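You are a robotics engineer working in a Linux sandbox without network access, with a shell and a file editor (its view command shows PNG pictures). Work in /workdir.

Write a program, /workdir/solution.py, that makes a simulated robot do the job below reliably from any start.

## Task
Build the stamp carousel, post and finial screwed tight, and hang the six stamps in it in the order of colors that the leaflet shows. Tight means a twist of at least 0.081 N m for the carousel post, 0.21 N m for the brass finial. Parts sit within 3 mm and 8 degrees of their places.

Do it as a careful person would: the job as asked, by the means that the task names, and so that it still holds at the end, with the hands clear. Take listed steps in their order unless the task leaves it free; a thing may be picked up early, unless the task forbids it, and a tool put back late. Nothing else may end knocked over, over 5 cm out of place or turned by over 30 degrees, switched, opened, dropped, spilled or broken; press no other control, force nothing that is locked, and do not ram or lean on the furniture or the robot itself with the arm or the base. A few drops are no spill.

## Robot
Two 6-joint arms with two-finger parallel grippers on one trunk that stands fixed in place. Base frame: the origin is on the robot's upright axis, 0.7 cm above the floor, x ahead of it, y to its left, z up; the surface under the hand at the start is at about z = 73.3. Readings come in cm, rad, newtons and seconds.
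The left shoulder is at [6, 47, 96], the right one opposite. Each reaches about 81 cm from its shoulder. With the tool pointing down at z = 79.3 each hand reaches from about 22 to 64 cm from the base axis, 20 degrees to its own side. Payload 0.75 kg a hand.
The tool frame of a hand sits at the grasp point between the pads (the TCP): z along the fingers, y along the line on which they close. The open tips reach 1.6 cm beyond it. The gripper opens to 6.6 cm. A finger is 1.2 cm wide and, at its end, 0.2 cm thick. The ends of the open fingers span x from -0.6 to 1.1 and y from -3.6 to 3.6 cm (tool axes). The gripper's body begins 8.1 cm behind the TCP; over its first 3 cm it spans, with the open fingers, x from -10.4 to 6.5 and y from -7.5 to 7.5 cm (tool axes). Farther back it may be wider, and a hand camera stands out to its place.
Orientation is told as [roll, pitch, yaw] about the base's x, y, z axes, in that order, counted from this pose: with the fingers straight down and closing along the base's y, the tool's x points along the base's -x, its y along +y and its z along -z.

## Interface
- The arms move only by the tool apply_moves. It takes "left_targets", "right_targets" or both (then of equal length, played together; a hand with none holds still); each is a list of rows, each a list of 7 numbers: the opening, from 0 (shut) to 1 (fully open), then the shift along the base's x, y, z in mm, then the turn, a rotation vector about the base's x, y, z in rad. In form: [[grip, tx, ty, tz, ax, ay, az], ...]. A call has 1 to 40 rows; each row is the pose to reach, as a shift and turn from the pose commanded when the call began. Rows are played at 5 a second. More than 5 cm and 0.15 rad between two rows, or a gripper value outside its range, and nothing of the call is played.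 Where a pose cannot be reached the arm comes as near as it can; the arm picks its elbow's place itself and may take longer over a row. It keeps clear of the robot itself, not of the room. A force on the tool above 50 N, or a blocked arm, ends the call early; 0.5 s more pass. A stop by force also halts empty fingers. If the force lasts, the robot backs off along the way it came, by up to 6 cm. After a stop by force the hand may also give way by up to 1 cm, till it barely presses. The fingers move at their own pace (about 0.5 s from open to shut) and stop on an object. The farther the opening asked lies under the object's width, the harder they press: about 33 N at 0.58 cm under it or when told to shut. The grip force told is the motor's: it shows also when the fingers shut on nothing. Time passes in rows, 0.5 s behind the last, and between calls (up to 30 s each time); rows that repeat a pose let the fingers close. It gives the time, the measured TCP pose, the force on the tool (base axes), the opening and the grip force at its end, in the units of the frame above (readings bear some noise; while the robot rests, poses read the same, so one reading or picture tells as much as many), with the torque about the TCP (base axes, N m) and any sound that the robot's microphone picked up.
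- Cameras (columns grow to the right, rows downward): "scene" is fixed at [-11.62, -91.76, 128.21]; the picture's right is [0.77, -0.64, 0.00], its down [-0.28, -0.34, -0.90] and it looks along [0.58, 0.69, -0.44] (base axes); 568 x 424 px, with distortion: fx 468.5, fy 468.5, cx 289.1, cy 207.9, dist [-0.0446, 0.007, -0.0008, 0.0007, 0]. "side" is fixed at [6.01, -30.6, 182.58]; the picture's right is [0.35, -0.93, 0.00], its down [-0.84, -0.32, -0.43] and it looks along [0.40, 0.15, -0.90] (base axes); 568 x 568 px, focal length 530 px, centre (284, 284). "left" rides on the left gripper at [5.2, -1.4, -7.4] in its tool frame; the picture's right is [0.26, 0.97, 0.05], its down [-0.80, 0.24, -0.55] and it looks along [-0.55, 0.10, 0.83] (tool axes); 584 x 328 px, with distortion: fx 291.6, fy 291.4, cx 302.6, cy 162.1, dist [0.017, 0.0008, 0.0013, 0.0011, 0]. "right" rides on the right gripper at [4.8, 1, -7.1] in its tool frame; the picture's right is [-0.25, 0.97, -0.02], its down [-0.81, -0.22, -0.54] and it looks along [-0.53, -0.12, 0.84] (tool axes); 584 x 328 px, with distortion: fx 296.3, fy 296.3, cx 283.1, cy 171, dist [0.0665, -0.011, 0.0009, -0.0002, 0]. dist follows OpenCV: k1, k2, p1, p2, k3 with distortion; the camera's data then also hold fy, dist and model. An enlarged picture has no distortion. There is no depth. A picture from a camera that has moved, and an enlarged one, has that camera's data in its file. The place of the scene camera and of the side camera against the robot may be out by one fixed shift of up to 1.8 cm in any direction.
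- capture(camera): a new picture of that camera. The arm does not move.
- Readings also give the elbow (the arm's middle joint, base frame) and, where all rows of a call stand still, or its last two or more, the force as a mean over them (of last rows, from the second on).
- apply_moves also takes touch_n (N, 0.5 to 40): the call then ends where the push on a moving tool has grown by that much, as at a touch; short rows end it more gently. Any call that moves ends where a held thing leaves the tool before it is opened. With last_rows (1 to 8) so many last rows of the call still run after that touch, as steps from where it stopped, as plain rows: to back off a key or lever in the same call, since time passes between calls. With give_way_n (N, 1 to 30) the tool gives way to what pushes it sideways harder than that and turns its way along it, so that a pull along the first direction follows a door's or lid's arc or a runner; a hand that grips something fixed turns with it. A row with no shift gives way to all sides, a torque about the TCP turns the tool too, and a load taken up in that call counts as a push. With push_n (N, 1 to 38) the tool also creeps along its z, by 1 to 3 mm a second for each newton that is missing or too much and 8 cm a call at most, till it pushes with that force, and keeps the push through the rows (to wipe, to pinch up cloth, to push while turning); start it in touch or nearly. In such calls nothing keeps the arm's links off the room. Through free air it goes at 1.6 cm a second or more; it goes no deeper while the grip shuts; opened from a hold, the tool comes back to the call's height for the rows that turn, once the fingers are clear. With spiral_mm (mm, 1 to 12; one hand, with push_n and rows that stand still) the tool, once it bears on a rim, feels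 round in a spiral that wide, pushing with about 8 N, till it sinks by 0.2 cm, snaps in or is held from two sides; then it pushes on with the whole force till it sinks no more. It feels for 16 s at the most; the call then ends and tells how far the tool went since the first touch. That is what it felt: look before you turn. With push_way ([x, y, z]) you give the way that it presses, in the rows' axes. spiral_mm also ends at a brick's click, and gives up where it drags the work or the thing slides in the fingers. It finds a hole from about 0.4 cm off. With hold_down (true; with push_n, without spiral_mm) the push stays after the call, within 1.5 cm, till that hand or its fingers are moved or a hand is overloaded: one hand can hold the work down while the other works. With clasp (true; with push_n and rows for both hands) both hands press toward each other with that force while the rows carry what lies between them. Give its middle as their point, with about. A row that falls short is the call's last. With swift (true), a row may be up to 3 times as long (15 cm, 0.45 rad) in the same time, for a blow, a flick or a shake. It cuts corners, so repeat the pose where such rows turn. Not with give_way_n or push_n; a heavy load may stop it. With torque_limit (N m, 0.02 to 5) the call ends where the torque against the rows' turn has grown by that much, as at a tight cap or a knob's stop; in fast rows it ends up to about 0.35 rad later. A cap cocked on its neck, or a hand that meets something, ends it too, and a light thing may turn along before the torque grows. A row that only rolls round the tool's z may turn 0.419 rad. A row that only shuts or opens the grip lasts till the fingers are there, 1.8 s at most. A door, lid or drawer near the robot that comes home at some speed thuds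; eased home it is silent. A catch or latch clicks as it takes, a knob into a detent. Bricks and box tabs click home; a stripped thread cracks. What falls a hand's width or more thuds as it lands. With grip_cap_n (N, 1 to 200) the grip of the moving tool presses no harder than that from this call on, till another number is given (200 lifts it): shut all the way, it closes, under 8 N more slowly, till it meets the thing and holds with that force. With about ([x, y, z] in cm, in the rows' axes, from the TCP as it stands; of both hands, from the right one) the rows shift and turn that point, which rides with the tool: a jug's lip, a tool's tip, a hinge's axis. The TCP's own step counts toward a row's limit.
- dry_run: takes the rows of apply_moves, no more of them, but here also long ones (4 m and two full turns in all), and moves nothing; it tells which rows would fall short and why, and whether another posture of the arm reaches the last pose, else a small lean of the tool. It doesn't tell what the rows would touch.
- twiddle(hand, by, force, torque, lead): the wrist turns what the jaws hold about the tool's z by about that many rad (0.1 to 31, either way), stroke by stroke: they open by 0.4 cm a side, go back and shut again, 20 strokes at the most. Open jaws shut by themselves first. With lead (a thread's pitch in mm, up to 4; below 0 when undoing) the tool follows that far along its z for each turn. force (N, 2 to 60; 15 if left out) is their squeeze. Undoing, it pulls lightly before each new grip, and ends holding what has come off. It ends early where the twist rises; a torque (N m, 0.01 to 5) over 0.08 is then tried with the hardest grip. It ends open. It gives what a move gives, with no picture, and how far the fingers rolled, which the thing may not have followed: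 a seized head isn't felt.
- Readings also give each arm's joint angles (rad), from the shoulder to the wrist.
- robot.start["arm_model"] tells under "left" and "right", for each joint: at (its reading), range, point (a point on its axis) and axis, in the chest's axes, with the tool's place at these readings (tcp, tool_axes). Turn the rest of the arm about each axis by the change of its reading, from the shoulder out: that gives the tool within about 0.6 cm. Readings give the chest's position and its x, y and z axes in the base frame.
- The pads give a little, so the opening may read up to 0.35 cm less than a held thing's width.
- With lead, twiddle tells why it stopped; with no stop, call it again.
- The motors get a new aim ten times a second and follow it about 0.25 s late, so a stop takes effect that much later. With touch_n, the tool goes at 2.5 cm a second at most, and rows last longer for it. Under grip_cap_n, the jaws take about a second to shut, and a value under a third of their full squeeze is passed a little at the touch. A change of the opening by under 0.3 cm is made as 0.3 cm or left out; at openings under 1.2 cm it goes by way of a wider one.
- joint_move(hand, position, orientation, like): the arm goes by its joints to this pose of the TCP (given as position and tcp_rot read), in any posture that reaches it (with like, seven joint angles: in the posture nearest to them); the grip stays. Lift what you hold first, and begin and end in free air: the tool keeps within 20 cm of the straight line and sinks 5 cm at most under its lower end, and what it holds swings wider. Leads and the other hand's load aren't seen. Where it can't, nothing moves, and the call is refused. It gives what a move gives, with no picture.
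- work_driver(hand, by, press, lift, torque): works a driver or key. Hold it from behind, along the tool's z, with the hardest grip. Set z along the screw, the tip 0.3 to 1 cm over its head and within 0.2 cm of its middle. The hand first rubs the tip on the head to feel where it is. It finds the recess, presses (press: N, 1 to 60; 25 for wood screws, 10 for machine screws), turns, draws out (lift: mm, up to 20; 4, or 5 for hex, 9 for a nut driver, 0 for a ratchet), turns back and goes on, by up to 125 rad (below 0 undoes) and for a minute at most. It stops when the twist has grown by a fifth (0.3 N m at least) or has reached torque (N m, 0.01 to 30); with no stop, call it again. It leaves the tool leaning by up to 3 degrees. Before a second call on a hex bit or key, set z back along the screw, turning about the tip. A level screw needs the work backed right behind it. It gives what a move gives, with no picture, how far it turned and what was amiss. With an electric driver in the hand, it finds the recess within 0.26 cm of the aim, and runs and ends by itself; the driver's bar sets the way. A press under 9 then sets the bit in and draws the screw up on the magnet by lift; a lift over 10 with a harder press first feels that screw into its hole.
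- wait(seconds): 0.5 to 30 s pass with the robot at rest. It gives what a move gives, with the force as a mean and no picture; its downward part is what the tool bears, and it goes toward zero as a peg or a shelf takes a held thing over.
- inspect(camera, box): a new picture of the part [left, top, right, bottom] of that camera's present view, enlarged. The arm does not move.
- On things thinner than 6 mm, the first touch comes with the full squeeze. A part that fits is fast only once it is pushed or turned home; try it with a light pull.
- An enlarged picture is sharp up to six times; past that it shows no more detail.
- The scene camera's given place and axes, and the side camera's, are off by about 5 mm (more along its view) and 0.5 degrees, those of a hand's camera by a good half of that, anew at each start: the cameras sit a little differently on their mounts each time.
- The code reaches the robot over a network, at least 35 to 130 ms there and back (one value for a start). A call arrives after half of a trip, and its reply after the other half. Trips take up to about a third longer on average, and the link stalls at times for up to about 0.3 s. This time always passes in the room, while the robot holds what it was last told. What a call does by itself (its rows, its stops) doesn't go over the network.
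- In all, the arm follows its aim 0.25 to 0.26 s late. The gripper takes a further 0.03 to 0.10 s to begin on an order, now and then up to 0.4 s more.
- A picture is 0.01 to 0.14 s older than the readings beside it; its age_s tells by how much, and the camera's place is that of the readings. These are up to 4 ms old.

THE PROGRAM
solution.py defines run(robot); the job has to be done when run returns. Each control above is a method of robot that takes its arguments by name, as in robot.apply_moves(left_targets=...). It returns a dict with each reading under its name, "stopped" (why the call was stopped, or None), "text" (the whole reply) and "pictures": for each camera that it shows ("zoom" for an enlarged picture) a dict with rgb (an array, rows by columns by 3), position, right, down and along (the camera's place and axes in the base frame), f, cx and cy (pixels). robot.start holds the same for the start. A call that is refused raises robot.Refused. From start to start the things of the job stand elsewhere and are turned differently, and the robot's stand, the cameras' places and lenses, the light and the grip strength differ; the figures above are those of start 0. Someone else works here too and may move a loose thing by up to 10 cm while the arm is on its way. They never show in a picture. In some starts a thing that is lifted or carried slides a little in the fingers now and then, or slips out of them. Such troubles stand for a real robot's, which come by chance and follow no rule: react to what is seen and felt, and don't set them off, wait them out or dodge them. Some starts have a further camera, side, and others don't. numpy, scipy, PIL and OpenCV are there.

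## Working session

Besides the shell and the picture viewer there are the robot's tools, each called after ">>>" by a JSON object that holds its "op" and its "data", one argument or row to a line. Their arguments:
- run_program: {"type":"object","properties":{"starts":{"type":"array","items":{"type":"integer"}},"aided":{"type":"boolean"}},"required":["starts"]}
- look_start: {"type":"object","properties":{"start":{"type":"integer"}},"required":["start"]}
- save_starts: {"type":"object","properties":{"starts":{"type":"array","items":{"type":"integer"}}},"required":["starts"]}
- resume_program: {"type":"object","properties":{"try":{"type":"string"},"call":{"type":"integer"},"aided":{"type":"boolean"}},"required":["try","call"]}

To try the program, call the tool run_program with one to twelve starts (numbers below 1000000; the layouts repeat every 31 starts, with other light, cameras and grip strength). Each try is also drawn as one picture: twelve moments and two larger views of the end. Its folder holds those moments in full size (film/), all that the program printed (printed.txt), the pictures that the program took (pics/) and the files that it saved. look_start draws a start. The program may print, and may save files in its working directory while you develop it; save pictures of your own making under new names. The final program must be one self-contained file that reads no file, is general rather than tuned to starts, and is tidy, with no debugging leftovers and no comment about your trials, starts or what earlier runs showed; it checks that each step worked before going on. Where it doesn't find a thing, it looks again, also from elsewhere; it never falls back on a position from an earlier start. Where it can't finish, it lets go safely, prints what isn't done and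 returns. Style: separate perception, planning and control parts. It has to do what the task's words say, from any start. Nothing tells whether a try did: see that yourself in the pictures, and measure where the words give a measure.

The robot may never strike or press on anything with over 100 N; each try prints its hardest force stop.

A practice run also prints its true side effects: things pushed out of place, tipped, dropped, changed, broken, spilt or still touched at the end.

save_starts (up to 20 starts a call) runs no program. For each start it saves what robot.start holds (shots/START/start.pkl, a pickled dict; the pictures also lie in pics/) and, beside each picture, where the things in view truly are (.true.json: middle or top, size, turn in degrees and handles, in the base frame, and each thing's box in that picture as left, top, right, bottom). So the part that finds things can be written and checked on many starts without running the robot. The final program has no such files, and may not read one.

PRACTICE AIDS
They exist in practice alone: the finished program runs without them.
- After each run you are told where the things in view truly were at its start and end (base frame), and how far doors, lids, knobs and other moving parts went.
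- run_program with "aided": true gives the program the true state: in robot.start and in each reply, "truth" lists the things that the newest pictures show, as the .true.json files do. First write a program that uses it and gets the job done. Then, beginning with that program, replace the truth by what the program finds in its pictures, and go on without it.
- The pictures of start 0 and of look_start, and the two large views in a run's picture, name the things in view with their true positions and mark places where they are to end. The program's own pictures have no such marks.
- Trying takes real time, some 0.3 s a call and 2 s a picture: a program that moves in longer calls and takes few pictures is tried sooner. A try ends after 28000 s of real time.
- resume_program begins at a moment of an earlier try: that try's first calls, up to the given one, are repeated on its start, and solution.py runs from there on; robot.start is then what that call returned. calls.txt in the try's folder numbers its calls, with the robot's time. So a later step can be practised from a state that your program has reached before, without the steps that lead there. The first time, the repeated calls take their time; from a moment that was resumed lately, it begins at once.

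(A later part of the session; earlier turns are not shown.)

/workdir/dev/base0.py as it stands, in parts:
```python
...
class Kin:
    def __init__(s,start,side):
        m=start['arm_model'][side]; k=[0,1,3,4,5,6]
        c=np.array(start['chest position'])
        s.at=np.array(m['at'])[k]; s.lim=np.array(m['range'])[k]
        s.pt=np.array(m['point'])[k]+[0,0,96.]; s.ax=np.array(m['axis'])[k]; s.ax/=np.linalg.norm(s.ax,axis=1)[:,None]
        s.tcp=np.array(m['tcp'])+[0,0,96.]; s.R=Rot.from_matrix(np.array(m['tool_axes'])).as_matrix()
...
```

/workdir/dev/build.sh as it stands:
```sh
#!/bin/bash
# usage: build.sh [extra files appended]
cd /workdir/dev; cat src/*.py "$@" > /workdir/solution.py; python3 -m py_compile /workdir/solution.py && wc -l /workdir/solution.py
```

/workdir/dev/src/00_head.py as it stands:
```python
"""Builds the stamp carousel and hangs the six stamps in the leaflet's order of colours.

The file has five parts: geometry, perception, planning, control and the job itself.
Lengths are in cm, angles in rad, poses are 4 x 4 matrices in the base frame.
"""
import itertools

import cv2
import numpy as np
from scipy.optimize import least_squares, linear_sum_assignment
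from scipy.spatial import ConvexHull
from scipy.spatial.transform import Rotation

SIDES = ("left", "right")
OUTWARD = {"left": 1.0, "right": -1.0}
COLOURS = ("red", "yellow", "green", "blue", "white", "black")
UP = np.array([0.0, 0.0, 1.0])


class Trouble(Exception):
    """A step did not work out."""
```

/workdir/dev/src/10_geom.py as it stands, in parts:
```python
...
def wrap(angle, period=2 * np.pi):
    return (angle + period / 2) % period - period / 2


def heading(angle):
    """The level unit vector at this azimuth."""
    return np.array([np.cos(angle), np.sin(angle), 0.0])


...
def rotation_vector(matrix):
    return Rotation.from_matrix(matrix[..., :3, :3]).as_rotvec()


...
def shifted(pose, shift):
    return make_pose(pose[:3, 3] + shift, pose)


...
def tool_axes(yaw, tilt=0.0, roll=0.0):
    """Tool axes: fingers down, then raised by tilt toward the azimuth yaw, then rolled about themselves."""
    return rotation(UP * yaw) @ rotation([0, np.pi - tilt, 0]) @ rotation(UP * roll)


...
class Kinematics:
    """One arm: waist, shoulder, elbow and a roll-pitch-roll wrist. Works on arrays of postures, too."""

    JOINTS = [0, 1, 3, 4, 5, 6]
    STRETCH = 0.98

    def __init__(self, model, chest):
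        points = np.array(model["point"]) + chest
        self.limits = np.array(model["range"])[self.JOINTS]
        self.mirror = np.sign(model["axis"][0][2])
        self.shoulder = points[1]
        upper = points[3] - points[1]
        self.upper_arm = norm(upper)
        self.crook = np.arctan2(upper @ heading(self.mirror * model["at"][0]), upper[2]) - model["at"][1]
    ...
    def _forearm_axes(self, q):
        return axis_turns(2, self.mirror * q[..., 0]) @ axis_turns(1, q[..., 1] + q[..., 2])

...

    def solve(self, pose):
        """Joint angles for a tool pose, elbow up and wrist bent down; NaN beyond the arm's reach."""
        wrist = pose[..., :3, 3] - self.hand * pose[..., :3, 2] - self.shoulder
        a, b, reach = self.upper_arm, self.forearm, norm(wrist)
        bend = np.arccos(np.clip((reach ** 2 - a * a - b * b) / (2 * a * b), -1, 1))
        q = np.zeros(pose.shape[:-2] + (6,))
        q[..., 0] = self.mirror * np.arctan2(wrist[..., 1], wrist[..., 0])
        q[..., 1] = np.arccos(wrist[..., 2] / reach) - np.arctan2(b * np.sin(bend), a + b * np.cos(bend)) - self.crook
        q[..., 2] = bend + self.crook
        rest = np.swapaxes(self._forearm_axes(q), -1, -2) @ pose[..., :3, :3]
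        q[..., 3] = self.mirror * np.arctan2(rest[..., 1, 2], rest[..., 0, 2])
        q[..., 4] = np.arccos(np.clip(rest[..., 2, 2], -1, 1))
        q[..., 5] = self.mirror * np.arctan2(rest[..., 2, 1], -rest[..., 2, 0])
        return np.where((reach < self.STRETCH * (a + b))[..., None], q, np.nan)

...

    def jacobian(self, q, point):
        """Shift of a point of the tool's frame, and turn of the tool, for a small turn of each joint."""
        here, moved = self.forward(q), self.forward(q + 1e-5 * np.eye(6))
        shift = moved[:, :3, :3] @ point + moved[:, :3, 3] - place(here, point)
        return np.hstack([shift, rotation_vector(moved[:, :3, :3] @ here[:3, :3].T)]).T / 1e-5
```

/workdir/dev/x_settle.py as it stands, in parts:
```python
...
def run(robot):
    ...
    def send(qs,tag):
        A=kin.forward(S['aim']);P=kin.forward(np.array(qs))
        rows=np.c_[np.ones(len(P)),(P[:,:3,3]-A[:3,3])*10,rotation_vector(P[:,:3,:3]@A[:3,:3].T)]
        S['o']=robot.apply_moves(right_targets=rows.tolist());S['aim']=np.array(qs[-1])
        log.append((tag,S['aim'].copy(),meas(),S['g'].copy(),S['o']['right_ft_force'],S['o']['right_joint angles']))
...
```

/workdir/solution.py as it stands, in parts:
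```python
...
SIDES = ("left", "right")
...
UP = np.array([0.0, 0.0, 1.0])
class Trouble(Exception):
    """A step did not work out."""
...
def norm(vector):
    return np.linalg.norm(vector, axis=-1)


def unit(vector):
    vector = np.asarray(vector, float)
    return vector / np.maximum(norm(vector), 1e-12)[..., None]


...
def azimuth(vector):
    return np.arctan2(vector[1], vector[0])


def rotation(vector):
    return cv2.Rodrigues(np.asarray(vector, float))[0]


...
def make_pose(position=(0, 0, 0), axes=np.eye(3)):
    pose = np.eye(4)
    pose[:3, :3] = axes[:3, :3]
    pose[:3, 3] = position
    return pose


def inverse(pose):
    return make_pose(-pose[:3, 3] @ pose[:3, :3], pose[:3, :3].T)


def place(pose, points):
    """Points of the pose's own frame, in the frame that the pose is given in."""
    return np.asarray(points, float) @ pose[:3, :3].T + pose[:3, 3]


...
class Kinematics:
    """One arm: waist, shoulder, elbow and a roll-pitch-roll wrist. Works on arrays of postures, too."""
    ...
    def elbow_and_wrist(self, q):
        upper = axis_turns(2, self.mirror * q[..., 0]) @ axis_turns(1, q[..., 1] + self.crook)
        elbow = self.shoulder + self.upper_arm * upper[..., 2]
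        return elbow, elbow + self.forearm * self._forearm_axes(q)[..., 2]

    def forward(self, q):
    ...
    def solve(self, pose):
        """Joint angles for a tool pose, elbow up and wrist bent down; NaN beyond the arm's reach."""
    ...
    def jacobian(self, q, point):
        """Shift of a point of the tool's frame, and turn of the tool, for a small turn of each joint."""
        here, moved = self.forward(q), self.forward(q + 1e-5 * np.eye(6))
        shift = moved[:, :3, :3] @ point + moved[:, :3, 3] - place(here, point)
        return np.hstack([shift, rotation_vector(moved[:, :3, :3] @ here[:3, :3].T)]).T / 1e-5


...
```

```bash
cd /workdir && python3 - <<'E'
import sys,pickle,glob;sys.path.insert(0,'/workdir')
from solution import *
np.set_printoptions(precision=1,suppress=True,linewidth=220)
for run in sorted(glob.glob('runs/006*')):
    am,log=pickle.load(open(run+'/log.pkl','rb'));k=Kinematics(am['right'],np.array([0,0,96.]))
    for j in range(5):
        L=[l for l in log if l[0]=='j%d'%j]
        print(j,'aim-meas',' '.join('%.1f'%((l[1][j]-l[2][j])*1000) for l in L))
    for tag in('dither','ilc'):
        E=np.array([l[2]-l[3] for l in log if l[0]==tag]).reshape(-1,4,6)*1000
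        P=np.array([(k.forward(l[2])-k.forward(l[3]))[:3,3] for l in log if l[0]==tag]).reshape(-1,4,3)*10
        for i in range(4): print(tag,i,'mean',E[:,i].mean(0),'sd',E[:,i].std(0),'pos rms',np.sqrt((P[:,i]**2).mean(0)))
E
```

```text
0 aim-meas 4.6 6.6 8.4 8.1 8.9 7.4 7.6 8.8 11.1 11.3 11.6 8.1 6.2 4.2 2.1 1.1 -0.5 2.3 1.0 4.1 3.3 1.5 1.9 1.6 1.7 1.9 3.7 5.9
1 aim-meas 12.3 13.7 15.6 13.1 11.5 12.4 13.0 15.6 12.3 10.3 11.9 14.4 12.4 10.4 8.4 6.4 4.1 2.2 0.2 -0.7 -2.7 -4.7 -7.6 -8.2 -10.9 -12.7 -15.7 -17.9
2 aim-meas -5.8 -5.2 -3.5 -6.9 -4.9 -8.8 -8.1 -6.1 -4.1 -2.8 -0.8 1.4 -0.6 -2.6 -4.6 -7.5 -8.4 -10.0 -12.0 -16.5 -18.0 -13.9 -7.6 -11.1 -9.0 -9.2 -11.1 -11.6
3 aim-meas -12.9 -10.9 -8.9 -11.4 -9.4 -10.8 -8.8 -9.8 -8.0 -9.9 -11.0 -8.4 -10.4 -13.8 -15.8 -14.4 -14.5 -16.5 -18.5 -20.5 -14.2 -16.2 -14.0 -16.0 -18.0 -16.2 -18.2 -15.3
4 aim-meas 1.5 3.5 5.5 8.7 6.6 8.6 1.0 3.2 5.0 7.2 1.9 3.9 1.9 -0.1 -2.1 -4.4 2.8 0.2 -1.8 -6.7 -8.7 3.9 1.9 -0.1 -2.1 -4.1 -7.8 -7.9
dither 0 mean [-6.3  5.5  7.5 13.9  2.2 -6.9] sd [ 0.6 11.5  6.4  1.5  4.6  1.7] pos rms [1.2 2.1 7.4]
dither 1 mean [ 0.5  3.1 -1.5 -0.3 -0.5 -0.3] sd [0.7 1.7 5.  1.1 4.4 1.5] pos rms [0.8 0.9 2.1]
dither 2 mean [-0.2  3.1  0.6  1.1 -2.  -0.3] sd [1.5 2.5 5.7 1.7 3.5 1.1] pos rms [1.  1.  2.8]
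dither 3 mean [ 0.4  3.1  1.1 -0.8  0.9  1. ] sd [2.4 2.9 6.9 1.4 2.5 3.1] pos rms [1.3 1.2 3.4]
ilc 0 mean [ -0.2 -15.1  -1.    1.2   1.2  -0.1] sd [2.2 6.  8.7 1.8 3.3 2.1] pos rms [0.9 1.6 8.6]
ilc 1 mean [ 0.9 -7.   3.2  0.5 -1.4 -1.5] sd [3.  3.6 5.  1.9 2.7 4.2] pos rms [1.3 1.  3.6]
ilc 2 mean [ 1.2  1.9 -0.2 -1.2  0.8  2.1] sd [ 1.1  5.4 11.4  2.4  6.1  4. ] pos rms [1.  1.4 1.5]
ilc 3 mean [-1.5  2.6  0.4  1.4 -2.6 -1. ] sd [1.6 3.7 5.4 2.2 2.3 4.5] pos rms [1.  0.6 2.9]
0 aim-meas 4.6 7.1 7.4 8.8 10.4 10.0 10.9 11.0 11.0 10.8 10.0 9.1 6.3 4.3 3.3 1.3 1.9 1.7 3.0 2.1 3.4 4.1 1.6 2.1 1.3 1.2 0.9 1.7
1 aim-meas 10.0 12.0 14.0 8.8 10.1 12.1 13.8 15.1 14.2 8.5 10.4 12.3 10.3 8.3 6.3 4.3 2.6 0.6 -1.4 -3.1 -6.0 -7.3 -9.3 -11.3 -14.1 -15.6 -18.7 -20.6
2 aim-meas -2.3 -2.7 -0.9 -2.1 -5.6 -4.3 -2.3 -0.3 -7.3 -5.3 -9.0 -7.3 -9.3 -11.5 -13.5 -15.5 -12.5 -5.6 -8.6 -10.1 -10.1 -11.2 -12.7 -14.9 -5.9 -0.5 0.6 -0.1
3 aim-meas -10.0 -8.0 -6.0 -9.8 -9.9 -12.6 -10.6 -8.6 -6.6 -12.9 -12.9 -10.9 -12.9 -14.9 -14.9 -16.9 -18.9 -20.9 -16.7 -18.7 -20.7 -22.7 -11.0 -13.0 -15.0 -16.0 -18.0 -20.0
4 aim-meas 5.8 7.8 3.4 5.4 7.4 9.6 10.2 12.7 9.6 11.6 14.5 8.1 6.1 1.7 2.1 0.1 -1.9 -1.3 -3.3 -5.5 -0.8 -3.1 -4.0 3.5 1.1 -0.9 -2.9 -3.5
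dither 0 mean [-5.5  8.7  5.7 14.  -3.1 -9. ] sd [ 0.7 11.6  4.6  2.5  2.5  2.3] pos rms [0.8 0.9 8. ]
dither 1 mean [ 0.2  3.8 -0.3  0.1  0.   0.9] sd [0.7 5.2 3.2 1.9 2.3 2. ] pos rms [0.5 0.4 2.7]
dither 2 mean [-0.2  0.1  0.5 -0.2  0.8  1.6] sd [0.8 1.1 2.8 1.2 2.9 2. ] pos rms [0.4 0.5 0.8]
dither 3 mean [ 0.5 -0.4 -1.5 -0.5  2.7  0.4] sd [0.6 1.9 2.4 1.9 4.2 3.3] pos rms [0.4 0.5 1.3]
ilc 0 mean [ -0.3 -13.    3.    1.2  -4.4  -0.5] sd [ 0.7 10.9  4.   1.   3.2  2.1] pos rms [0.5 0.6 7.4]
ilc 1 mean [-0.  -2.8 -0.2  0.3 -0.7 -1.4] sd [1.1 1.8 2.1 2.3 2.9 2.6] pos rms [0.7 0.4 1.6]
ilc 2 mean [ 0.5  0.2  1.7 -0.5  0.4 -0.8] sd [0.7 0.8 2.4 2.4 2.6 2.8] pos rms [0.6 0.6 0.9]
ilc 3 mean [-0.5 -0.3 -1.1 -0.1 -1.4  0.3] sd [1.2 1.9 3.9 2.2 2.7 2.8] pos rms [0.8 0.8 1.1]
```

```bash
cd /workdir && python3 - <<'E'
import sys,pickle,glob;sys.path.insert(0,'/workdir')
from solution import *
np.set_printoptions(precision=2,suppress=True,linewidth=220)
import matplotlib; matplotlib.use('Agg'); import matplotlib.pyplot as plt
E
python3 - <<'E'
import sys,pickle,glob;sys.path.insert(0,'/workdir')
from solution import *
np.set_printoptions(precision=2,suppress=True,linewidth=220)
for run in sorted(glob.glob('/workdir/runs/006*')):
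    am,log=pickle.load(open(run+'/log.pkl','rb'));k=Kinematics(am['right'],np.array([0,0,96.]))
    for L in (0,-10,-20):
        tau=np.array([k.jacobian(l[2],np.array([0,0,L]))[:3].T@l[4]/100 for l in log]);lag=np.array([l[1]-l[2] for l in log])*1000
        print(L,[ (np.polyfit(tau[:,j],lag[:,j],1).round(2).tolist(),round(float(np.std(lag[:,j]-np.polyval(np.polyfit(tau[:,j],lag[:,j],1),tau[:,j]))),2),tau[:,j].min().round(1).item(),tau[:,j].max().round(1).item()) for j in range(3)])
    print(np.array([(tau[i,1],lag[i,1]) for i,l in enumerate(log) if l[0]=='j1']).T)
    print(np.array([(tau[i,1],lag[i,1]) for i,l in enumerate(log) if l[0]=='go']).T)
for run in sorted(glob.glob('/workdir/runs/004*'))[:2]:
    start,T,log=pickle.load(open(run+'/log.pkl','rb'));k=Kinematics(start['arm_model']['right'],np.array([0,0,96.]));k.STRETCH=1
    L=[l for l in log if l[0]=='right'];prev=None
    out=[]
    for l in L:
        q=np.array(l[3]['right_joint angles'])[k.JOINTS];qc=k.solve(make_pose(l[1],l[2]))
        if prev is not None: out.append(((q-prev)[1]*1000,(qc-q)[1]*1000,norm((k.elbow_and_wrist(q)[1]-k.shoulder)[:2]),k.jacobian(q,np.zeros(3))[:3,1]@l[3]['right_ft_force']/100,(q-prev)[2]*1000,(qc-q)[2]*1000))
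        prev=q
    print(np.array(sorted(out)).T.round(0))
E
```

```text
0 [([-2.38, 5.75], 1.67, -0.8, 0.9), ([-3.33, -3.42], 12.83, -3.6, 4.1), ([-0.52, -7.73], 5.82, -6.6, 7.3)]
-10 [([-2.39, 5.74], 1.67, -0.8, 0.9), ([-7.15, -1.18], 7.56, -3.2, 3.6), ([-0.76, -7.65], 5.81, -4.2, 4.9)]
-20 [([-2.39, 5.74], 1.67, -0.8, 0.9), ([-6.86, -0.52], 3.63, -2.8, 3.8), ([-1.22, -7.48], 5.83, -2.3, 2.7)]
[[ -1.71  -1.61  -2.19  -1.86  -1.92  -2.02  -2.27  -2.38  -1.81  -2.16  -2.09  -2.43  -1.76  -1.49  -1.33  -0.88  -0.59  -0.48   0.1   -0.39  -0.11   0.21   0.35   0.93   0.88   0.98   2.66   2.61]
 [ 12.32  13.66  15.61  13.08  11.49  12.44  13.01  15.6   12.32  10.28  11.93  14.42  12.42  10.42   8.45   6.41   4.11   2.17   0.17  -0.68  -2.68  -4.68  -7.56  -8.25 -10.87 -12.72 -15.69 -17.88]]
[[ -2.6    1.26   3.21  -2.24  -2.7    3.8   -1.33]
 [ 16.89 -10.72 -19.53  12.86  15.17 -32.1   12.95]]
0 [([-3.34, 4.73], 1.96, -0.8, 0.7), ([-2.38, -5.94], 13.93, -3.2, 3.7), ([-0.57, -5.65], 4.33, -6.3, 6.5)]
-10 [([-3.35, 4.74], 1.95, -0.8, 0.7), ([-8.33, -3.14], 8.26, -2.8, 3.3), ([-0.85, -5.58], 4.33, -4.1, 4.3)]
-20 [([-3.36, 4.74], 1.95, -0.8, 0.7), ([-7.18, -3.2], 3.87, -2.9, 4.5), ([-1.37, -5.42], 4.41, -2.0, 2.4)]
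[[ -0.97  -1.69  -2.05  -2.13  -2.19  -2.18  -2.72  -1.94  -1.84  -1.71  -2.21  -2.42  -2.87  -2.    -1.34  -1.61  -1.1   -1.13  -1.02   0.     0.27   0.84   1.58   1.7    0.63   1.26   1.55   1.94]
 [ 10.05  12.05  14.05   8.77  10.14  12.14  13.84  15.09  14.24   8.52  10.41  12.25  10.25   8.25   6.25   4.26   2.58   0.58  -1.42  -3.05  -5.97  -7.28  -9.28 -11.28 -14.08 -15.57 -18.65 -20.6 ]]
[[ -2.54   1.83   2.45  -2.55  -2.69   4.51  -2.34]
 [  8.82 -13.43 -16.74  11.11   9.98 -37.58   8.61]]
[[ -965.  -747.  -705.  -594.  -451.  -447.  -353.   -80.   -50.   -28.   -21.    -2.     0.     0.     0.     0.     0.     0.     0.     0.   120.   206.   351.   374.   379.   410.   541.   711.   854.]
 [   -7.    -7.   -28.     2.   -21.    -5.   -24.   -27.     5.    -4.    -9.   -25.   -25.   -21.   -14.   -13.    -6.     3.     8.    17.    13.    -2.     9.     8.    25.    20.     9.    11.    11.]
 [   24.    20.    38.    14.    36.    22.    36.    36.    46.    22.    24.    38.    36.    36.    46.    42.    22.    43.    34.    31.    39.    42.    32.    43.    31.    45.    55.    34.    48.]
 [   -0.    -0.     1.    -1.    -1.    -1.     1.    -1.     2.     2.    -0.     0.     3.     3.    -2.    -0.     1.     2.    -1.    -1.     2.     0.     1.     2.     1.    -0.     3.     1.     2.]
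 [ 1185.   625.  1050.   347.   657.   698.   508.    28.  -455.  -203.    14.    35.    -2.    -8.    40.    17.   -14.   -10.     0.    16.  -297.  -110.  -206.  -490.  -227.   -16.  -674.  -494. -1093.]
 [   17.    18.    14.    20.    10.    31.    18.    23.     2.    15.    23.    12.     2.     9.     6.     6.    23.     9.    11.     7.     2.    10.    11.     4.   -10.   -21.    -6.     1.    -7.]]
[[ -950.  -728.  -696.  -587.  -450.  -440.  -358.   -82.   -57.   -25.   -19.    -4.    -2.    -1.     0.     0.     0.     0.     0.     1.   124.   196.   344.   370.   381.   414.   537.   695.   855.]
 [   -4.    -6.   -26.    -7.   -22.    -7.   -15.   -22.    11.    -9.    -8.   -23.   -23.    10.   -16.   -11.     6.    15.    15.   -10.    16.    17.    11.    14.    23.    18.    20.    18.    11.]
 [   24.    20.    38.    14.    36.    22.    36.    36.    46.    22.    24.    36.    38.    43.    36.    22.    41.    31.    34.    46.    38.    41.    32.    43.    31.    45.    55.    34.    48.]
 [   -0.     0.     0.    -1.    -0.    -0.     0.    -1.     2.     1.    -1.     3.     0.     2.     3.     2.    -1.    -1.    -1.    -2.     1.     1.     1.     2.    -0.    -0.     3.     1.     2.]
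 [ 1150.   619.  1028.   342.   658.   707.   514.    37.  -449.  -220.    14.     0.    35.   -14.   -18.    -2.     0.    12.     1.    38.  -298.   -98.  -211.  -476.  -223.   -17.  -664.  -481. -1098.]
 [   10.    15.     7.    22.     7.    12.     4.     3.    -8.    13.    16.    -3.     5.   -10.    -1.     9.    -3.     4.    -1.    -2.    -9.   -16.     2.   -20.   -17.   -25.   -36.   -10.   -10.]]Traceback (most recent call last):
  File "<stdin>", line 4, in <module>
ModuleNotFoundError: No module named 'matplotlib'
```

```bash
cd /workdir/dev && cat > src/20_views.py <<'E'
# ======================================================================================
# Perception: pictures and self-calibration
# ======================================================================================

class ArmErrors:
    """What separates an arm's readings from the truth: the joints' zeros and the camera's seat."""

    SPREAD = np.r_[np.radians([0.4, 0.4, 0.4, 2.0, 1.5, 4.0]), 0.2, 0.2, 0.5, np.radians([0.25, 0.25, 0.25])]

    def __init__(self, kinematics):
        self.kinematics = kinematics
        self.values = np.zeros(12)

    @property
    def joints(self):
        return self.values[:6]

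    @property
    def seat(self):
        return make_pose(self.values[6:9], rotation(self.values[9:]))


class View:
    """A picture of a hand's camera, freed of distortion, with the pose that it was taken from."""

    def __init__(self, picture, errors, motors, mount, opening):
        self.focal = np.array([picture["f"], picture.get("fy", picture["f"])])
        self.centre = np.array([picture["cx"], picture["cy"]]) - 0.5
        self.size = np.array(picture["rgb"].shape[1::-1])
        matrix = np.array([[self.focal[0], 0, self.centre[0]], [0, self.focal[1], self.centre[1]], [0, 0, 1]])
        source = cv2.initUndistortRectifyMap(matrix, np.array(picture.get("dist", np.zeros(5)), float), None,
                                             matrix, tuple(self.size), cv2.CV_32FC2)[0]
        self.rgb = cv2.remap(np.asarray(picture["rgb"], np.uint8), source, None, cv2.INTER_CUBIC,
                             borderMode=cv2.BORDER_REPLICATE)
        self.errors, self.motors, self.mount, self.opening = errors, motors, mount, opening
        self.given = inverse(errors.kinematics.forward(motors)) @ stated_pose(picture)
        self.update()

    def update(self):
        """Works the camera's and the tool's true poses out from the arm's errors as now known."""
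        camera = self.errors.kinematics.forward(self.motors + self.errors.joints) @ self.given
        self.tool = camera @ inverse(self.mount)
        self.pose = camera @ self.errors.seat
        self.eye = self.pose[:3, 3]

    def project(self, points):
        local = (points - self.eye) @ self.pose[:3, :3]
        return local[..., :2] / np.maximum(local[..., 2:], 0.2) * self.focal + self.centre

    def rays(self, pixels):
        flat = (pixels - self.centre) / self.focal
        return unit(flat @ self.pose[:3, :2].T + self.pose[:3, 2])

    def on_plane(self, pixels, point, normal=UP):
        rays = self.rays(pixels)
        return self.eye + rays * ((point - self.eye) @ normal / (rays @ normal))[..., None]


def stated_pose(picture):
    axes = np.column_stack([picture["right"], picture["down"], picture["along"]])
    return make_pose(picture["position"], Rotation.from_matrix(axes).as_matrix())


def sample(image, pixels, how=cv2.INTER_LINEAR):
    """Image values at an array of pixel positions; zero outside."""
    grid = np.asarray(pixels, np.float32)
    values = cv2.remap(image, grid.reshape(grid.shape[0], -1, 2), None, how)
    return values.reshape(grid.shape[:-1] + image.shape[2:])


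def peak_offset(before, peak, after):
    """Where a parabola through three neighbouring values has its top."""
    return np.clip(0.5 * (before - after) / np.minimum(before - 2 * peak + after, -1e-9), -0.5, 0.5)


class Sheet:
    """A plane with a pixel grid on it, seen from the front: x to the right, y upward, z toward the viewer."""

    def __init__(self, point, normal, size, pixels_per_cm):
        right = unit(np.cross(UP, normal))
        self.pose = make_pose(point, np.column_stack([right, np.cross(unit(normal), right), unit(normal)]))
        self.density = pixels_per_cm
        self.size = (np.array(size) * pixels_per_cm).astype(int)

    def points(self, pixels):
        flat = (np.asarray(pixels) - self.size / 2) / self.density * [1, -1]
        return flat @ self.pose[:3, :2].T + self.pose[:3, 3]

    def grid(self):
        return self.points(np.dstack(np.meshgrid(np.arange(self.size[0]), np.arange(self.size[1]))))


class Calibration:
    """Finds both arms' errors, and the leaflet's plane, from many pictures of the leaflet's print."""

    def __init__(self, views, errors):
        self.views, self.errors = views, errors
        self.grey = [cv2.cvtColor(view.rgb, cv2.COLOR_RGB2GRAY) for view in views]
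        self.point = self.normal = self.marks = None
        self.misfit = np.inf

    def solve(self):
        tracks = self._matched_features()
        self._first_plane(*tracks)
        self._adjust(*tracks, noise=5.0)
        self._adjust(*tracks, noise=0.6)
        for _ in range(2):
            self._adjust(*self._matched_patches(), noise=0.3)
        return self

    def _matched_features(self):
        """Tracks (view, track number, pixel) of features that two pictures show on one plane."""
        sift, matcher = cv2.SIFT_create(600), cv2.BFMatcher()
        features = [sift.detectAndCompute(grey, None) for grey in self.grey]
        rows = []
        for i, j in itertools.combinations(range(len(self.views)), 2):
            if min(len(features[i][0]), len(features[j][0])) < 20:
                continue
            pairs = matcher.knnMatch(features[i][1], features[j][1], 2)
            matches = [best for best, second in pairs if best.distance < 0.75 * second.distance]
            if len(matches) < 20:
                continue
            here = np.array([features[i][0][match.queryIdx].pt for match in matches])
            there = np.array([features[j][0][match.trainIdx].pt for match in matches])
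            good = np.flatnonzero(cv2.findHomography(here, there, cv2.RANSAC, 1.5)[1])
            if len(good) >= 18:
                for k in good[::len(good) // 16]:
                    rows += [(i, len(rows) // 2, *here[k]), (j, len(rows) // 2, *there[k])]
        if len(rows) < 300:
            raise Trouble("the leaflet is not in the pictures")
        rows = np.array(rows)
        return rows[:, 0].astype(int), rows[:, 1].astype(int), rows[:, 2:]

    def _first_plane(self, view_numbers, _, pixels):
        eyes = np.array([self.views[i].eye for i in view_numbers])
        rays = np.array([self.views[i].rays(pixel) for i, pixel in zip(view_numbers, pixels)])
        cross = np.cross(rays[::2], rays[1::2])
        wide = norm(cross) >= np.median(norm(cross))
        depth = np.sum(np.cross(eyes[1::2] - eyes[::2], rays[1::2]) * cross, axis=1)[wide] / norm(cross[wide]) ** 2
        self.point = np.median(eyes[::2][wide] + depth[:, None] * rays[::2][wide], axis=0)
        self.normal = unit(eyes.mean(axis=0) - self.point)

    def _matched_patches(self):
        """Finer tracks: the pictures are laid on the plane and patches of their median are sought in each."""
        sheet = Sheet(self.point, self.normal, (56, 42), 10)
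        grid = sheet.grid()
        flats = [sample(grey, view.project(grid)) for grey, view in zip(self.grey, self.views)]
        model = np.percentile(flats, 60, axis=0).astype(np.uint8)
        rows = []
        for track, (x, y) in enumerate(cv2.goodFeaturesToTrack(model, 200, 0.04, 9, blockSize=5)[:, 0].astype(int)):
            if min(x, y, *(sheet.size - [x, y])) < 14:
                continue
            for i, flat in enumerate(flats):
                match = cv2.matchTemplate(flat[y - 12:y + 13, x - 12:x + 13], model[y - 8:y + 9, x - 8:x + 9],
                                          cv2.TM_CCOEFF_NORMED)
                _, best, _, (u, v) = cv2.minMaxLoc(match)
                if best > 0.9 and 0 < u < 8 and 0 < v < 8:
                    spot = (x + u - 4 + peak_offset(*match[v, u - 1:u + 2]),
                            y + v - 4 + peak_offset(*match[v - 1:v + 2, u]))
                    rows.append((i, track, *self.views[i].project(sheet.points(spot))))
        if len(rows) < 300:
            raise Trouble("the pictures of the leaflet do not agree")
        rows = np.array(rows)
        return rows[:, 0].astype(int), np.unique(rows[:, 1], return_inverse=True)[1], rows[:, 2:]

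    def _adjust(self, view_numbers, tracks, pixels, noise):
        """Bundle adjustment: all rays of a track are to meet the plane in one point."""
        frame = Sheet(self.point, self.normal, (1, 1), 1).pose
        members = [view_numbers == i for i in range(len(self.views))]
        spread = np.r_[np.tile(ArmErrors.SPREAD, len(self.errors)), 1.0, 1.0, 20.0]

        def misfits(values):
            for errors, own in zip(self.errors, values[:-3].reshape(-1, 12)):
                errors.values = own
            self.normal = unit(frame[:3, :3] @ [values[-3], values[-2], 1.0])
            self.point = place(frame, [0, 0, values[-1]])
            hits, off = np.empty((len(tracks), 3)), np.empty((len(tracks), 2))
            for view, own in zip(self.views, members):
                view.update()
                hits[own] = view.on_plane(pixels[own], self.point, self.normal)
            self.marks = np.column_stack([np.bincount(tracks, x) for x in hits.T]) / np.bincount(tracks)[:, None]
            for view, own in zip(self.views, members):
                off[own] = view.project(self.marks[tracks[own]]) - pixels[own]
            self.misfit = np.median(norm(off))
            off = off.ravel() / noise
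            return np.r_[0.4 * np.sign(off) * np.sqrt(np.log1p(off ** 2)), values / spread]

        first = np.r_[np.concatenate([errors.values for errors in self.errors]), 0.0, 0.0, 0.0]
        misfits(least_squares(misfits, first, method="lm", x_scale=spread, max_nfev=450, ftol=1e-4).x)
        self.point = np.median(self.marks, axis=0) + 0.0
        self.point -= self.normal * ((self.point - self.marks[0]) @ self.normal)


E
./build.sh; cat > t_cal.py <<'E'
import sys,pickle,time;sys.path.insert(0,'/workdir')
from solution import *
np.set_printoptions(precision=2,suppress=True,linewidth=220)
for run in sys.argv[1:]:
    start,T,log=pickle.load(open(f'/workdir/runs/{run}/log.pkl','rb'))
    E={s:ArmErrors(Kinematics(start['arm_model'][s],np.array([0,0,96.]))) for s in SIDES}
    for sel in (slice(0,None,3),slice(1,None,3)):
        V=[View(l[4],E[l[0]],np.array(l[3][l[0]+'_joint angles'])[Kinematics.JOINTS],np.eye(4),6.6) for l in log[sel]]
        t=time.time();c=Calibration(V,list(E.values())).solve()
        print(run,len(V),'%.1fs'%(time.time()-t),'misfit %.3f'%c.misfit,len(c.marks),c.point,'tilt %.2f yaw %.2f'%(np.degrees(np.arccos(c.normal[2])),np.degrees(azimuth(-c.normal))))
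        for s in SIDES: y=E[s].values;print('   ',np.degrees(y[:6]),y[6:9]*10,np.degrees(y[9:12]))
E
python3 t_cal.py 004_start4 004_start7 004_start19
```

```text
380 /workdir/solution.py
004_start4 20 4.3s misfit 0.131 193 [66.27 -4.89 85.73] tilt 59.76 yaw 0.95
    [ 0.34  0.52 -0.42  0.07 -0.65  3.1 ] [-0.8  -2.48  1.4 ] [0.13 0.09 0.09]
    [-0.3   0.43 -0.19 -0.22  0.32  1.88] [ 1.13 -3.13  7.95] [0.08 0.05 0.04]
004_start4 20 4.0s misfit 0.125 191 [66.19 -4.68 85.74] tilt 59.67 yaw 1.04
    [ 0.39  0.6  -0.53  0.06 -0.6   3.2 ] [-0.96 -1.91  1.03] [0.2  0.1  0.08]
    [-0.21  0.33 -0.06 -0.21  0.29  1.91] [ 0.97 -3.12  8.25] [0.06 0.01 0.06]
004_start7 20 4.2s misfit 0.150 194 [66.32 -6.64 85.87] tilt 59.82 yaw -1.37
    [ 0.82  0.32 -0.06 -2.17 -0.69 -4.27] [ 3.56  0.94 -2.9 ] [-0.02  0.09  0.06]
    [ 0.22  0.43 -0.32 -0.92 -0.15 -1.64] [-0.6  -0.31  0.06] [0.26 0.03 0.02]
004_start7 20 4.1s misfit 0.136 191 [66.22 -6.76 86.06] tilt 59.89 yaw -1.20
    [ 0.71  0.2  -0.   -2.2  -0.66 -4.26] [ 2.5   2.13 -3.77] [0.   0.11 0.09]
    [ 0.42  0.27 -0.24 -0.96 -0.17 -1.64] [-1.32 -0.08  0.7 ] [0.19 0.05 0.02]
004_start19 20 4.7s misfit 0.137 174 [69.76  9.27 85.88] tilt 60.06 yaw 6.94
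    [ 0.59  0.09 -0.5   0.53 -0.16 -2.89] [ 0.07 -1.28  3.67] [0.19 0.11 0.09]
    [ 0.07 -0.23  0.41 -2.42  2.08  2.59] [ 0.72 -0.04 -1.9 ] [-0.21  0.15  0.07]
004_start19 20 3.9s misfit 0.120 177 [69.56  8.55 85.55] tilt 60.02 yaw 6.73
    [ 0.6   0.15 -0.51  0.52 -0.16 -2.92] [ 0.5  -0.87  3.66] [0.24 0.   0.03]
    [ 0.08 -0.15  0.37 -2.36  2.1   2.72] [ 2.64 -0.96 -1.38] [-0.32  0.08  0.01]
```

```bash
cd /workdir/dev && python3 - <<'E'
import re
s=open('src/10_geom.py').read()
a=s.index('    def solve(self, pose):');b=s.index('    def jacobian')
s=s[:a]+'''    def solve(self, pose, near=np.zeros(6)):
        """Joint angles for a tool pose, elbow up, with the forearm's roll nearest to that of `near`."""
        wrist = pose[..., :3, 3] - self.hand * pose[..., :3, 2] - self.shoulder
        a, b, reach = self.upper_arm, self.forearm, norm(wrist)
        bend = np.arccos(np.clip((reach ** 2 - a * a - b * b) / (2 * a * b), -1, 1))
        q = np.zeros(pose.shape[:-2] + (6,))
        q[..., 0] = self.mirror * np.arctan2(wrist[..., 1], wrist[..., 0])
        q[..., 1] = np.arccos(wrist[..., 2] / reach) - np.arctan2(b * np.sin(bend), a + b * np.cos(bend)) - self.crook
        q[..., 2] = bend + self.crook
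        rest = np.swapaxes(self._forearm_axes(q), -1, -2) @ pose[..., :3, :3]
        q[..., 3] = self.mirror * np.arctan2(rest[..., 1, 2], rest[..., 0, 2])
        q[..., 4] = np.arccos(np.clip(rest[..., 2, 2], -1, 1))
        q[..., 5] = self.mirror * np.arctan2(rest[..., 2, 1], -rest[..., 2, 0])
        flipped = wrap(q * [1, 1, 1, 1, -1, 1] + [0, 0, 0, np.pi, 0, np.pi])
        return np.where((abs(flipped[..., 3] - near[3]) < abs(q[..., 3] - near[3]))[..., None], flipped, q)

    def follow(self, poses, start):
        """Postures along a chain of poses, each the nearest to the one before."""
        postures = [start]
        for pose in poses:
            postures.append(self.solve(pose, postures[-1]))
        return np.array(postures[1:])

    def slack(self, q):
        """How far a posture is from the joints' ends and from a stretched arm; negative if it is no good."""
        room = np.minimum(q - self.limits[:, 0], self.limits[:, 1] - q).min(axis=-1)
        return np.minimum(room - 0.12, q[..., 2] - self.crook - 0.42)

'''+s[b:]
s=s.replace("    STRETCH = 0.98\n","")
open('src/10_geom.py','w').write(s)
E
cat > src/50_arm.py <<'E'
# ======================================================================================
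# Control: one arm
# ======================================================================================

class Link:
    """The line to the robot; keeps the newest readings."""

    def __init__(self, robot):
        self.robot = robot
        self.readings = robot.start

    def call(self, name, **arguments):
        try:
            reply = getattr(self.robot, name)(**arguments)
        except self.robot.Refused as refusal:
            raise Trouble(f"{name} was refused: {refusal}") from refusal
        if "clock" in reply:
            self.readings = reply
        return reply


class Arm:
    """Moves one arm in true coordinates, allowing for the give and the friction of its joints."""

    GIVE = np.array([0.0028, 0.0070, 0.0013, 0.0, 0.0, 0.0])   # rad of lag for each N m
    DRAG = np.array([0.003, 0.0, 0.005, 0.003, 0.003, 0.003])  # rad by which a moving joint trails
    SINKING, RISING = 0.00032, -0.00054                        # the shoulder's, for each cm of reach
    MAX_ROWS = 40

    def __init__(self, link, side):
        start = link.readings
        self.link, self.side = link, side
        self.kinematics = Kinematics(start["arm_model"][side], np.round(start["chest position"], 1))
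        self.errors = ArmErrors(self.kinematics)
        at = np.array(start["arm_model"][side]["at"])[Kinematics.JOINTS]
        self.mount = inverse(self.kinematics.forward(at)) @ stated_pose(start["pictures"][side])
        self.grip = 1.0
        self.aim = self.posture + self.lag()

    def read(self, name):
        return np.array(self.link.readings[f"{self.side}_{name}"])

    @property
    def motors(self):
        return self.read("joint angles")[Kinematics.JOINTS]

    @property
    def opening(self):
        return float(self.read("gripper_width"))

    @property
    def pose(self):
        axes = Rotation.from_euler("xyz", self.read("tcp_rot")).as_matrix() @ tool_axes(0.0)
        true, read = self.kinematics.forward(np.array([self.motors + self.errors.joints, self.motors]))
        return true @ inverse(read) @ make_pose(self.read("position"), axes)

    @property
    def posture(self):
        return self.kinematics.solve(self.pose, self.motors)

    @property
    def force(self):
        return self.read("mean force" if f"{self.side}_mean force" in self.link.readings else "ft_force")

    def lag(self):
        """How far each joint's aim is ahead of the joint, told by the motors' torques."""
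        lever = self.kinematics.jacobian(self.motors, -UP * self.kinematics.hand)[:3]
        return -self.GIVE * (lever.T @ self.force) / 100

    def _lead(self, posture, sense):
        """The lag that the joints need to keep moving in the given senses (-1 to 1)."""
        reach = norm((self.kinematics.elbow_and_wrist(posture)[1] - self.kinematics.shoulder)[:2])
        lead = self.DRAG * sense
        lead[1] = reach * np.interp(sense[1], [-1, 1], [self.RISING, self.SINKING])
        return lead

    def look(self):
        return self._view(self.link.call("capture", camera=self.side)["pictures"][self.side])

    def zoom(self, box):
        return self._view(self.link.call("inspect", camera=self.side, box=[int(v) for v in box])["pictures"]["zoom"])

    def _view(self, picture):
        return View(picture, self.errors, self.motors, self.mount, self.opening)

    def play(self, aims, **options):
        """Sends joint aims as rows. Returns why the robot ended early, or None."""
        aims = np.array(aims)
        for first in range(0, len(aims), self.MAX_ROWS):
            chunk = aims[first:first + self.MAX_ROWS]
            start, *poses = self.kinematics.forward(np.vstack([self.aim, chunk]) - self.errors.joints)
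            rows = [[self.grip, *(pose[:3, 3] - start[:3, 3]) * 10, *rotation_vector(pose[:3, :3] @ start[:3, :3].T)]
                    for pose in poses]
            reply = self.link.call("apply_moves", **{f"{self.side}_targets": np.array(rows).tolist()}, **options)
            self.aim = chunk[-1]
            reason = reply["stopped"] or next((reply[key] for key in reply if "out of reach" in key), None)
            if reason or options:
                self.aim = self.posture + self.lag()
            if reason:
                return reason
        return None

    def sweep(self, postures, pace=1.0, **options):
        """Runs through a dense chain of postures, easing in and out. Returns why it ended early, or None."""
        self.aim = self.posture + self.lag()
        chain = np.vstack([self.posture, postures])
        poses = self.kinematics.forward(chain)
        turns = norm(rotation_vector(poses[1:, :3, :3] @ np.swapaxes(poses[:-1, :3, :3], 1, 2)))
        steps = np.max([norm(np.diff(poses[:, :3, 3], axis=0)) / 3.0, turns / 0.115,
                        abs(np.diff(chain, axis=0)).max(axis=1) / 0.18], axis=0) / pace
        way = np.r_[0, np.cumsum(steps + 1e-9)]
        count = int(np.ceil(way[-1])) + 2
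        speeds = np.minimum(1, np.minimum(np.arange(count) + 1, np.arange(count, 0, -1)) / 3)
        stations = way[-1] * np.cumsum(speeds) / speeds.sum()
        rows = np.column_stack([np.interp(stations, way, joint) for joint in chain.T])
        lead, aims = self.aim - chain[0], []
        for before, row in zip(np.vstack([chain[0], rows]), rows):
            share = np.clip(abs(row - before) / 0.002, 0, 1)
            lead = lead + share * (self._lead(row, np.sign(row - before)) - lead)
            aims.append(row + lead)
        return self.play(self._in_small_rows(aims + aims[-1:]), **options)

    def _in_small_rows(self, aims):
        rows = []
        for before, aim in zip([self.aim] + aims, aims):
            a, b = self.kinematics.forward(np.array([before, aim]))
            count = int(max(norm(b[:3, 3] - a[:3, 3]) / 4.7, norm(rotation_vector(inverse(a) @ b)) / 0.14)) + 1
            rows += [before + (aim - before) * (k + 1) / count for k in range(count)]
        return rows

    def set_grip(self, opening, **options):
        """Asks for an opening in cm; the arm stands still."""
        self.grip = float(np.clip(opening / FULL_OPENING, 0, 1))
        rows = [[self.grip, 0, 0, 0, 0, 0, 0]] * 3
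        self.link.call("apply_moves", **{f"{self.side}_targets": rows}, **options)


E
sed -i 's/^UP = np.array.*/&\nFULL_OPENING = 6.6/' src/00_head.py
cat > h_log.py <<'E'

# ---- development harness
import pickle,time,sys,os,traceback
cv2.setNumThreads(1)
np.set_printoptions(precision=2,suppress=True,linewidth=200)
_LOG=None;TRUTH={};VIEWS=[];NCALL=[0]
def log(*a):
    global _LOG
    if _LOG is None: _LOG=open('log.txt','w')
    print('[%d]'%NCALL[0],*a,file=_LOG,flush=True)
_call=Link.call
_std=('_position','_tcp_rot','_ft_force','_mean force','_moment','_gripper_width','_finger_force','_joint angles','_elbow')
def _logged(self,name,**k):
    NCALL[0]+=1
    r=_call(self,name,**k)
    TRUTH.update({t['name']:t for t in r.get('truth',[])})
    x={a:b for a,b in r.items() if b is not None and not a.endswith(_std) and a not in('text','clock','truth','pictures','taken','chest position','chest axes') and 'allow a turn' not in a and name!='inspect'}
    if x: log('   reply',name,{a:b for a,b in k.items() if 'targets' not in a},x)
    return r
Link.call=_logged
_view0=Arm._view
def _v(self,p):
    v=_view0(self,p);v.number=NCALL[0];v.side=self.side;VIEWS.append(v);return v
Arm._view=_v
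def state(a): return '%s p%s lean%s F%s M%s w%.2f g%.0f'%(a.side,a.pose[:3,3],np.degrees(a.pose[:2,2]),a.force,a.read('moment'),a.opening,a.read('finger_force'))
E
cat > x_geo.py <<'E'
def look_pose(arm,eye,target,roll=0.):
    along=unit(target-eye);right=unit(np.cross(UP,along))
    cam=make_pose(eye,np.column_stack([right,np.cross(along,right),along])@rotation(UP*roll)@rotation([-.12,0,0]))
    return cam@inverse(arm.mount)
def jgo(arm,q):
    r=arm.sweep(np.linspace(arm.posture,q,30)[1:])
    log('go',arm.side,r,'err',(arm.posture-q)*1000,(arm.pose-arm.kinematics.forward(q))[:3,3]*10)
def lowest(P): return min(place(P,[[0,3.6,1.6],[0,-3.6,1.6],[-11,4,-8],[-11,-4,-8],[6.5,0,-6.5],[0,7.5,-8],[0,-7.5,-8]])[:,2])
def calibrate(arms):
    rng=np.random.default_rng(0);V=[]
    for a in arms:
        jgo(a,a.kinematics.solve(shifted(a.pose,UP*(106-a.pose[2,3]))))
        a.home=a.kinematics.solve(make_pose([34,45*OUTWARD[a.side],104],tool_axes(0,.2)));jgo(a,a.home)
    for a in arms:
        C=[]
        while len(C)<150:
            P=look_pose(a,rng.uniform([22,-8,100],[44,35,120])*[1,OUTWARD[a.side],1],np.array([68,-5,86.])+rng.uniform(-4,4,3),rng.uniform(-1.6,1.6))
            q=a.kinematics.solve(P)
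            if a.kinematics.slack(q)>0.05 and q[4]>.3 and lowest(P)>95 and P[0,3]<52: C.append(q)
        C=np.array(C);S=[a.home]
        for i in range(10): S.append(C[np.argmax(np.min([norm((C-s)*[2,1,1,1,1,1]) for s in S],0))])
        S=S[1:]
        while S:
            q=S.pop(int(np.argmin([norm(s-a.posture) for s in S])));jgo(a,q);V.append(a.look())
        jgo(a,a.home)
    c=Calibration(V,[a.errors for a in arms]).solve()
    log('cal',c.misfit,c.point,np.degrees(np.arccos(c.normal[2])))
    for a in arms: y=a.errors.values;log('   ',np.degrees(y[:6]),y[6:9]*10,np.degrees(y[9:12]))
def zoom_on(a,v,X,r):
    u=v.project(X);h=r*v.focal[0]/((X-v.eye)@v.pose[:3,2])
    return a.zoom([max(0,u[0]-h),max(0,u[1]-h),min(583,u[0]+h),min(327,u[1]+h)])
def run(robot):
    link=Link(robot);arms=L,R=[Arm(link,s) for s in SIDES]
    TRUTH.update({t['name']:t for t in robot.start['truth']})
    calibrate(arms);out={}
    for a,name,r in((R,'carousel foot',7),(R,'stamp holder disc',7.5),(R,'carousel post',7),(R,'brass finial',2.5),(L,'blue office stamp',4.5),(L,'green office stamp',4.5)):
        X=np.array(TRUTH[name]['centre']);az0=azimuth(X-a.kinematics.shoulder);out[name]=[]
        for daz,el,d in((0,1.5,26),(-.9,.95,28),(.9,.95,28),(0,.8,32)):
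            P=look_pose(a,X+d*(UP*np.sin(el)-heading(az0+daz)*np.cos(el)),X);q=a.kinematics.solve(P)
            if a.kinematics.slack(q)<0 or lowest(P)<90: log('skip',name,daz,el,q,lowest(P));continue
            jgo(a,a.kinematics.solve(shifted(a.pose,UP*4),a.posture));jgo(a,q);v=a.look();out[name]+=[v,zoom_on(a,v,X,r)]
        if 'finial' in name or 'green' in name: jgo(a,a.home)
    X=np.array(TRUTH['carousel foot']['centre'])
    P=look_pose(R,X+[-10,-13,9],X);jgo(R,R.kinematics.solve(shifted(P,UP*18)));jgo(R,R.kinematics.solve(P));v=R.look();out['carousel foot']+=[v,zoom_on(R,v,X,4.5),zoom_on(R,v,X+UP,2)]
    out['green office stamp']+=[v,zoom_on(R,v,np.array(TRUTH['green office stamp']['centre']),4)]
    jgo(R,R.kinematics.solve(shifted(P,UP*18)))
    out['grip']=[]
    for yaw,w in((.6,6.6),(.6,2.),(.6+1.57,2.),(.6+.8,2.)):
        jgo(R,R.kinematics.solve(make_pose([38,-14,96],tool_axes(yaw-.2))))
        X=place(R.pose,[0,0,-8]);jgo(L,L.kinematics.solve(look_pose(L,X+heading(.4+1.57)*38+UP*2,X)))
        R.set_grip(w);v=L.look();out['grip'].append((R.pose,R.opening,zoom_on(L,v,X,13),zoom_on(L,v,place(R.pose,[0,0,-2.5]),5.5),R.look()))
    pickle.dump((TRUTH,out),open('geo.pkl','wb'))
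E
sed -i "s/pickle.dump((TRUTH,out)/sys.modules.setdefault(__name__,type(sys)(__name__)).__dict__.update(globals());log(__name__);pickle.dump((TRUTH,out)/" x_geo.py; ./build.sh h_log.py x_geo.py
```

```text
602 /workdir/solution.py
```

>>> {"op": "run_program", "data": {
  "starts": [4],
  "aided": true
}}

```text
start 4: the program ran to its end; ended at 256 s after 171 calls; force stops 0; side effects: none; picture: runs/007_start4/film.png
truly, at the start (base frame, cm): carousel foot middle [46.1, -9.4, 76.1], turned 108.0 degrees; stamp holder disc middle [46.1, -43.6, 75.9], turned 42.0 degrees; white office stamp middle [49.8, 17.0, 78.5], turned 34.0 degrees; yellow office stamp middle [30.0, 26.6, 78.5], turned -141.0 degrees; green office stamp middle [42.1, 11.6, 78.5], turned -73.0 degrees; blue office stamp middle [48.5, 26.6, 78.5], turned 177.0 degrees; red office stamp middle [42.7, 19.1, 78.5], turned -30.0 degrees; black office stamp middle [27.9, 19.5, 78.5], turned -1.0 degrees; carousel post middle [32.1, -32.2, 81.5], turned 63.0 degrees; brass finial middle [34.9, -39.9, 76.1], turned -29.0 degrees; stamp board middle [39.4, 22.0, 74.8], turned -50.0 degrees; carousel leaflet middle [69.4, -7.9, 87.8], turned -89.0 degrees; carousel board middle [38.9, -42.8, 75.3], turned -101.0 degrees
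truly, at the end (base frame, cm): carousel foot middle [46.1, -9.4, 76.1], turned 108.0 degrees; stamp holder disc middle [46.1, -43.6, 75.9], turned 42.0 degrees; white office stamp middle [49.8, 17.0, 78.5], turned 34.0 degrees; yellow office stamp middle [30.0, 26.6, 78.5], turned -141.0 degrees; green office stamp middle [42.1, 11.6, 78.5], turned -73.0 degrees; blue office stamp middle [48.5, 26.6, 78.5], turned 177.0 degrees; red office stamp middle [42.7, 19.1, 78.5], turned -30.0 degrees; black office stamp middle [27.9, 19.5, 78.5], turned -1.0 degrees; carousel post middle [32.1, -32.2, 81.5], turned 63.0 degrees; brass finial middle [34.9, -39.9, 76.1], turned -29.0 degrees; carousel leaflet middle [69.4, -7.9, 87.8], turned -89.0 degrees; carousel board middle [38.9, -42.8, 75.3], turned -101.0 degrees; stamp board middle [39.4, 22.0, 74.8], turned -50.0 degrees
```

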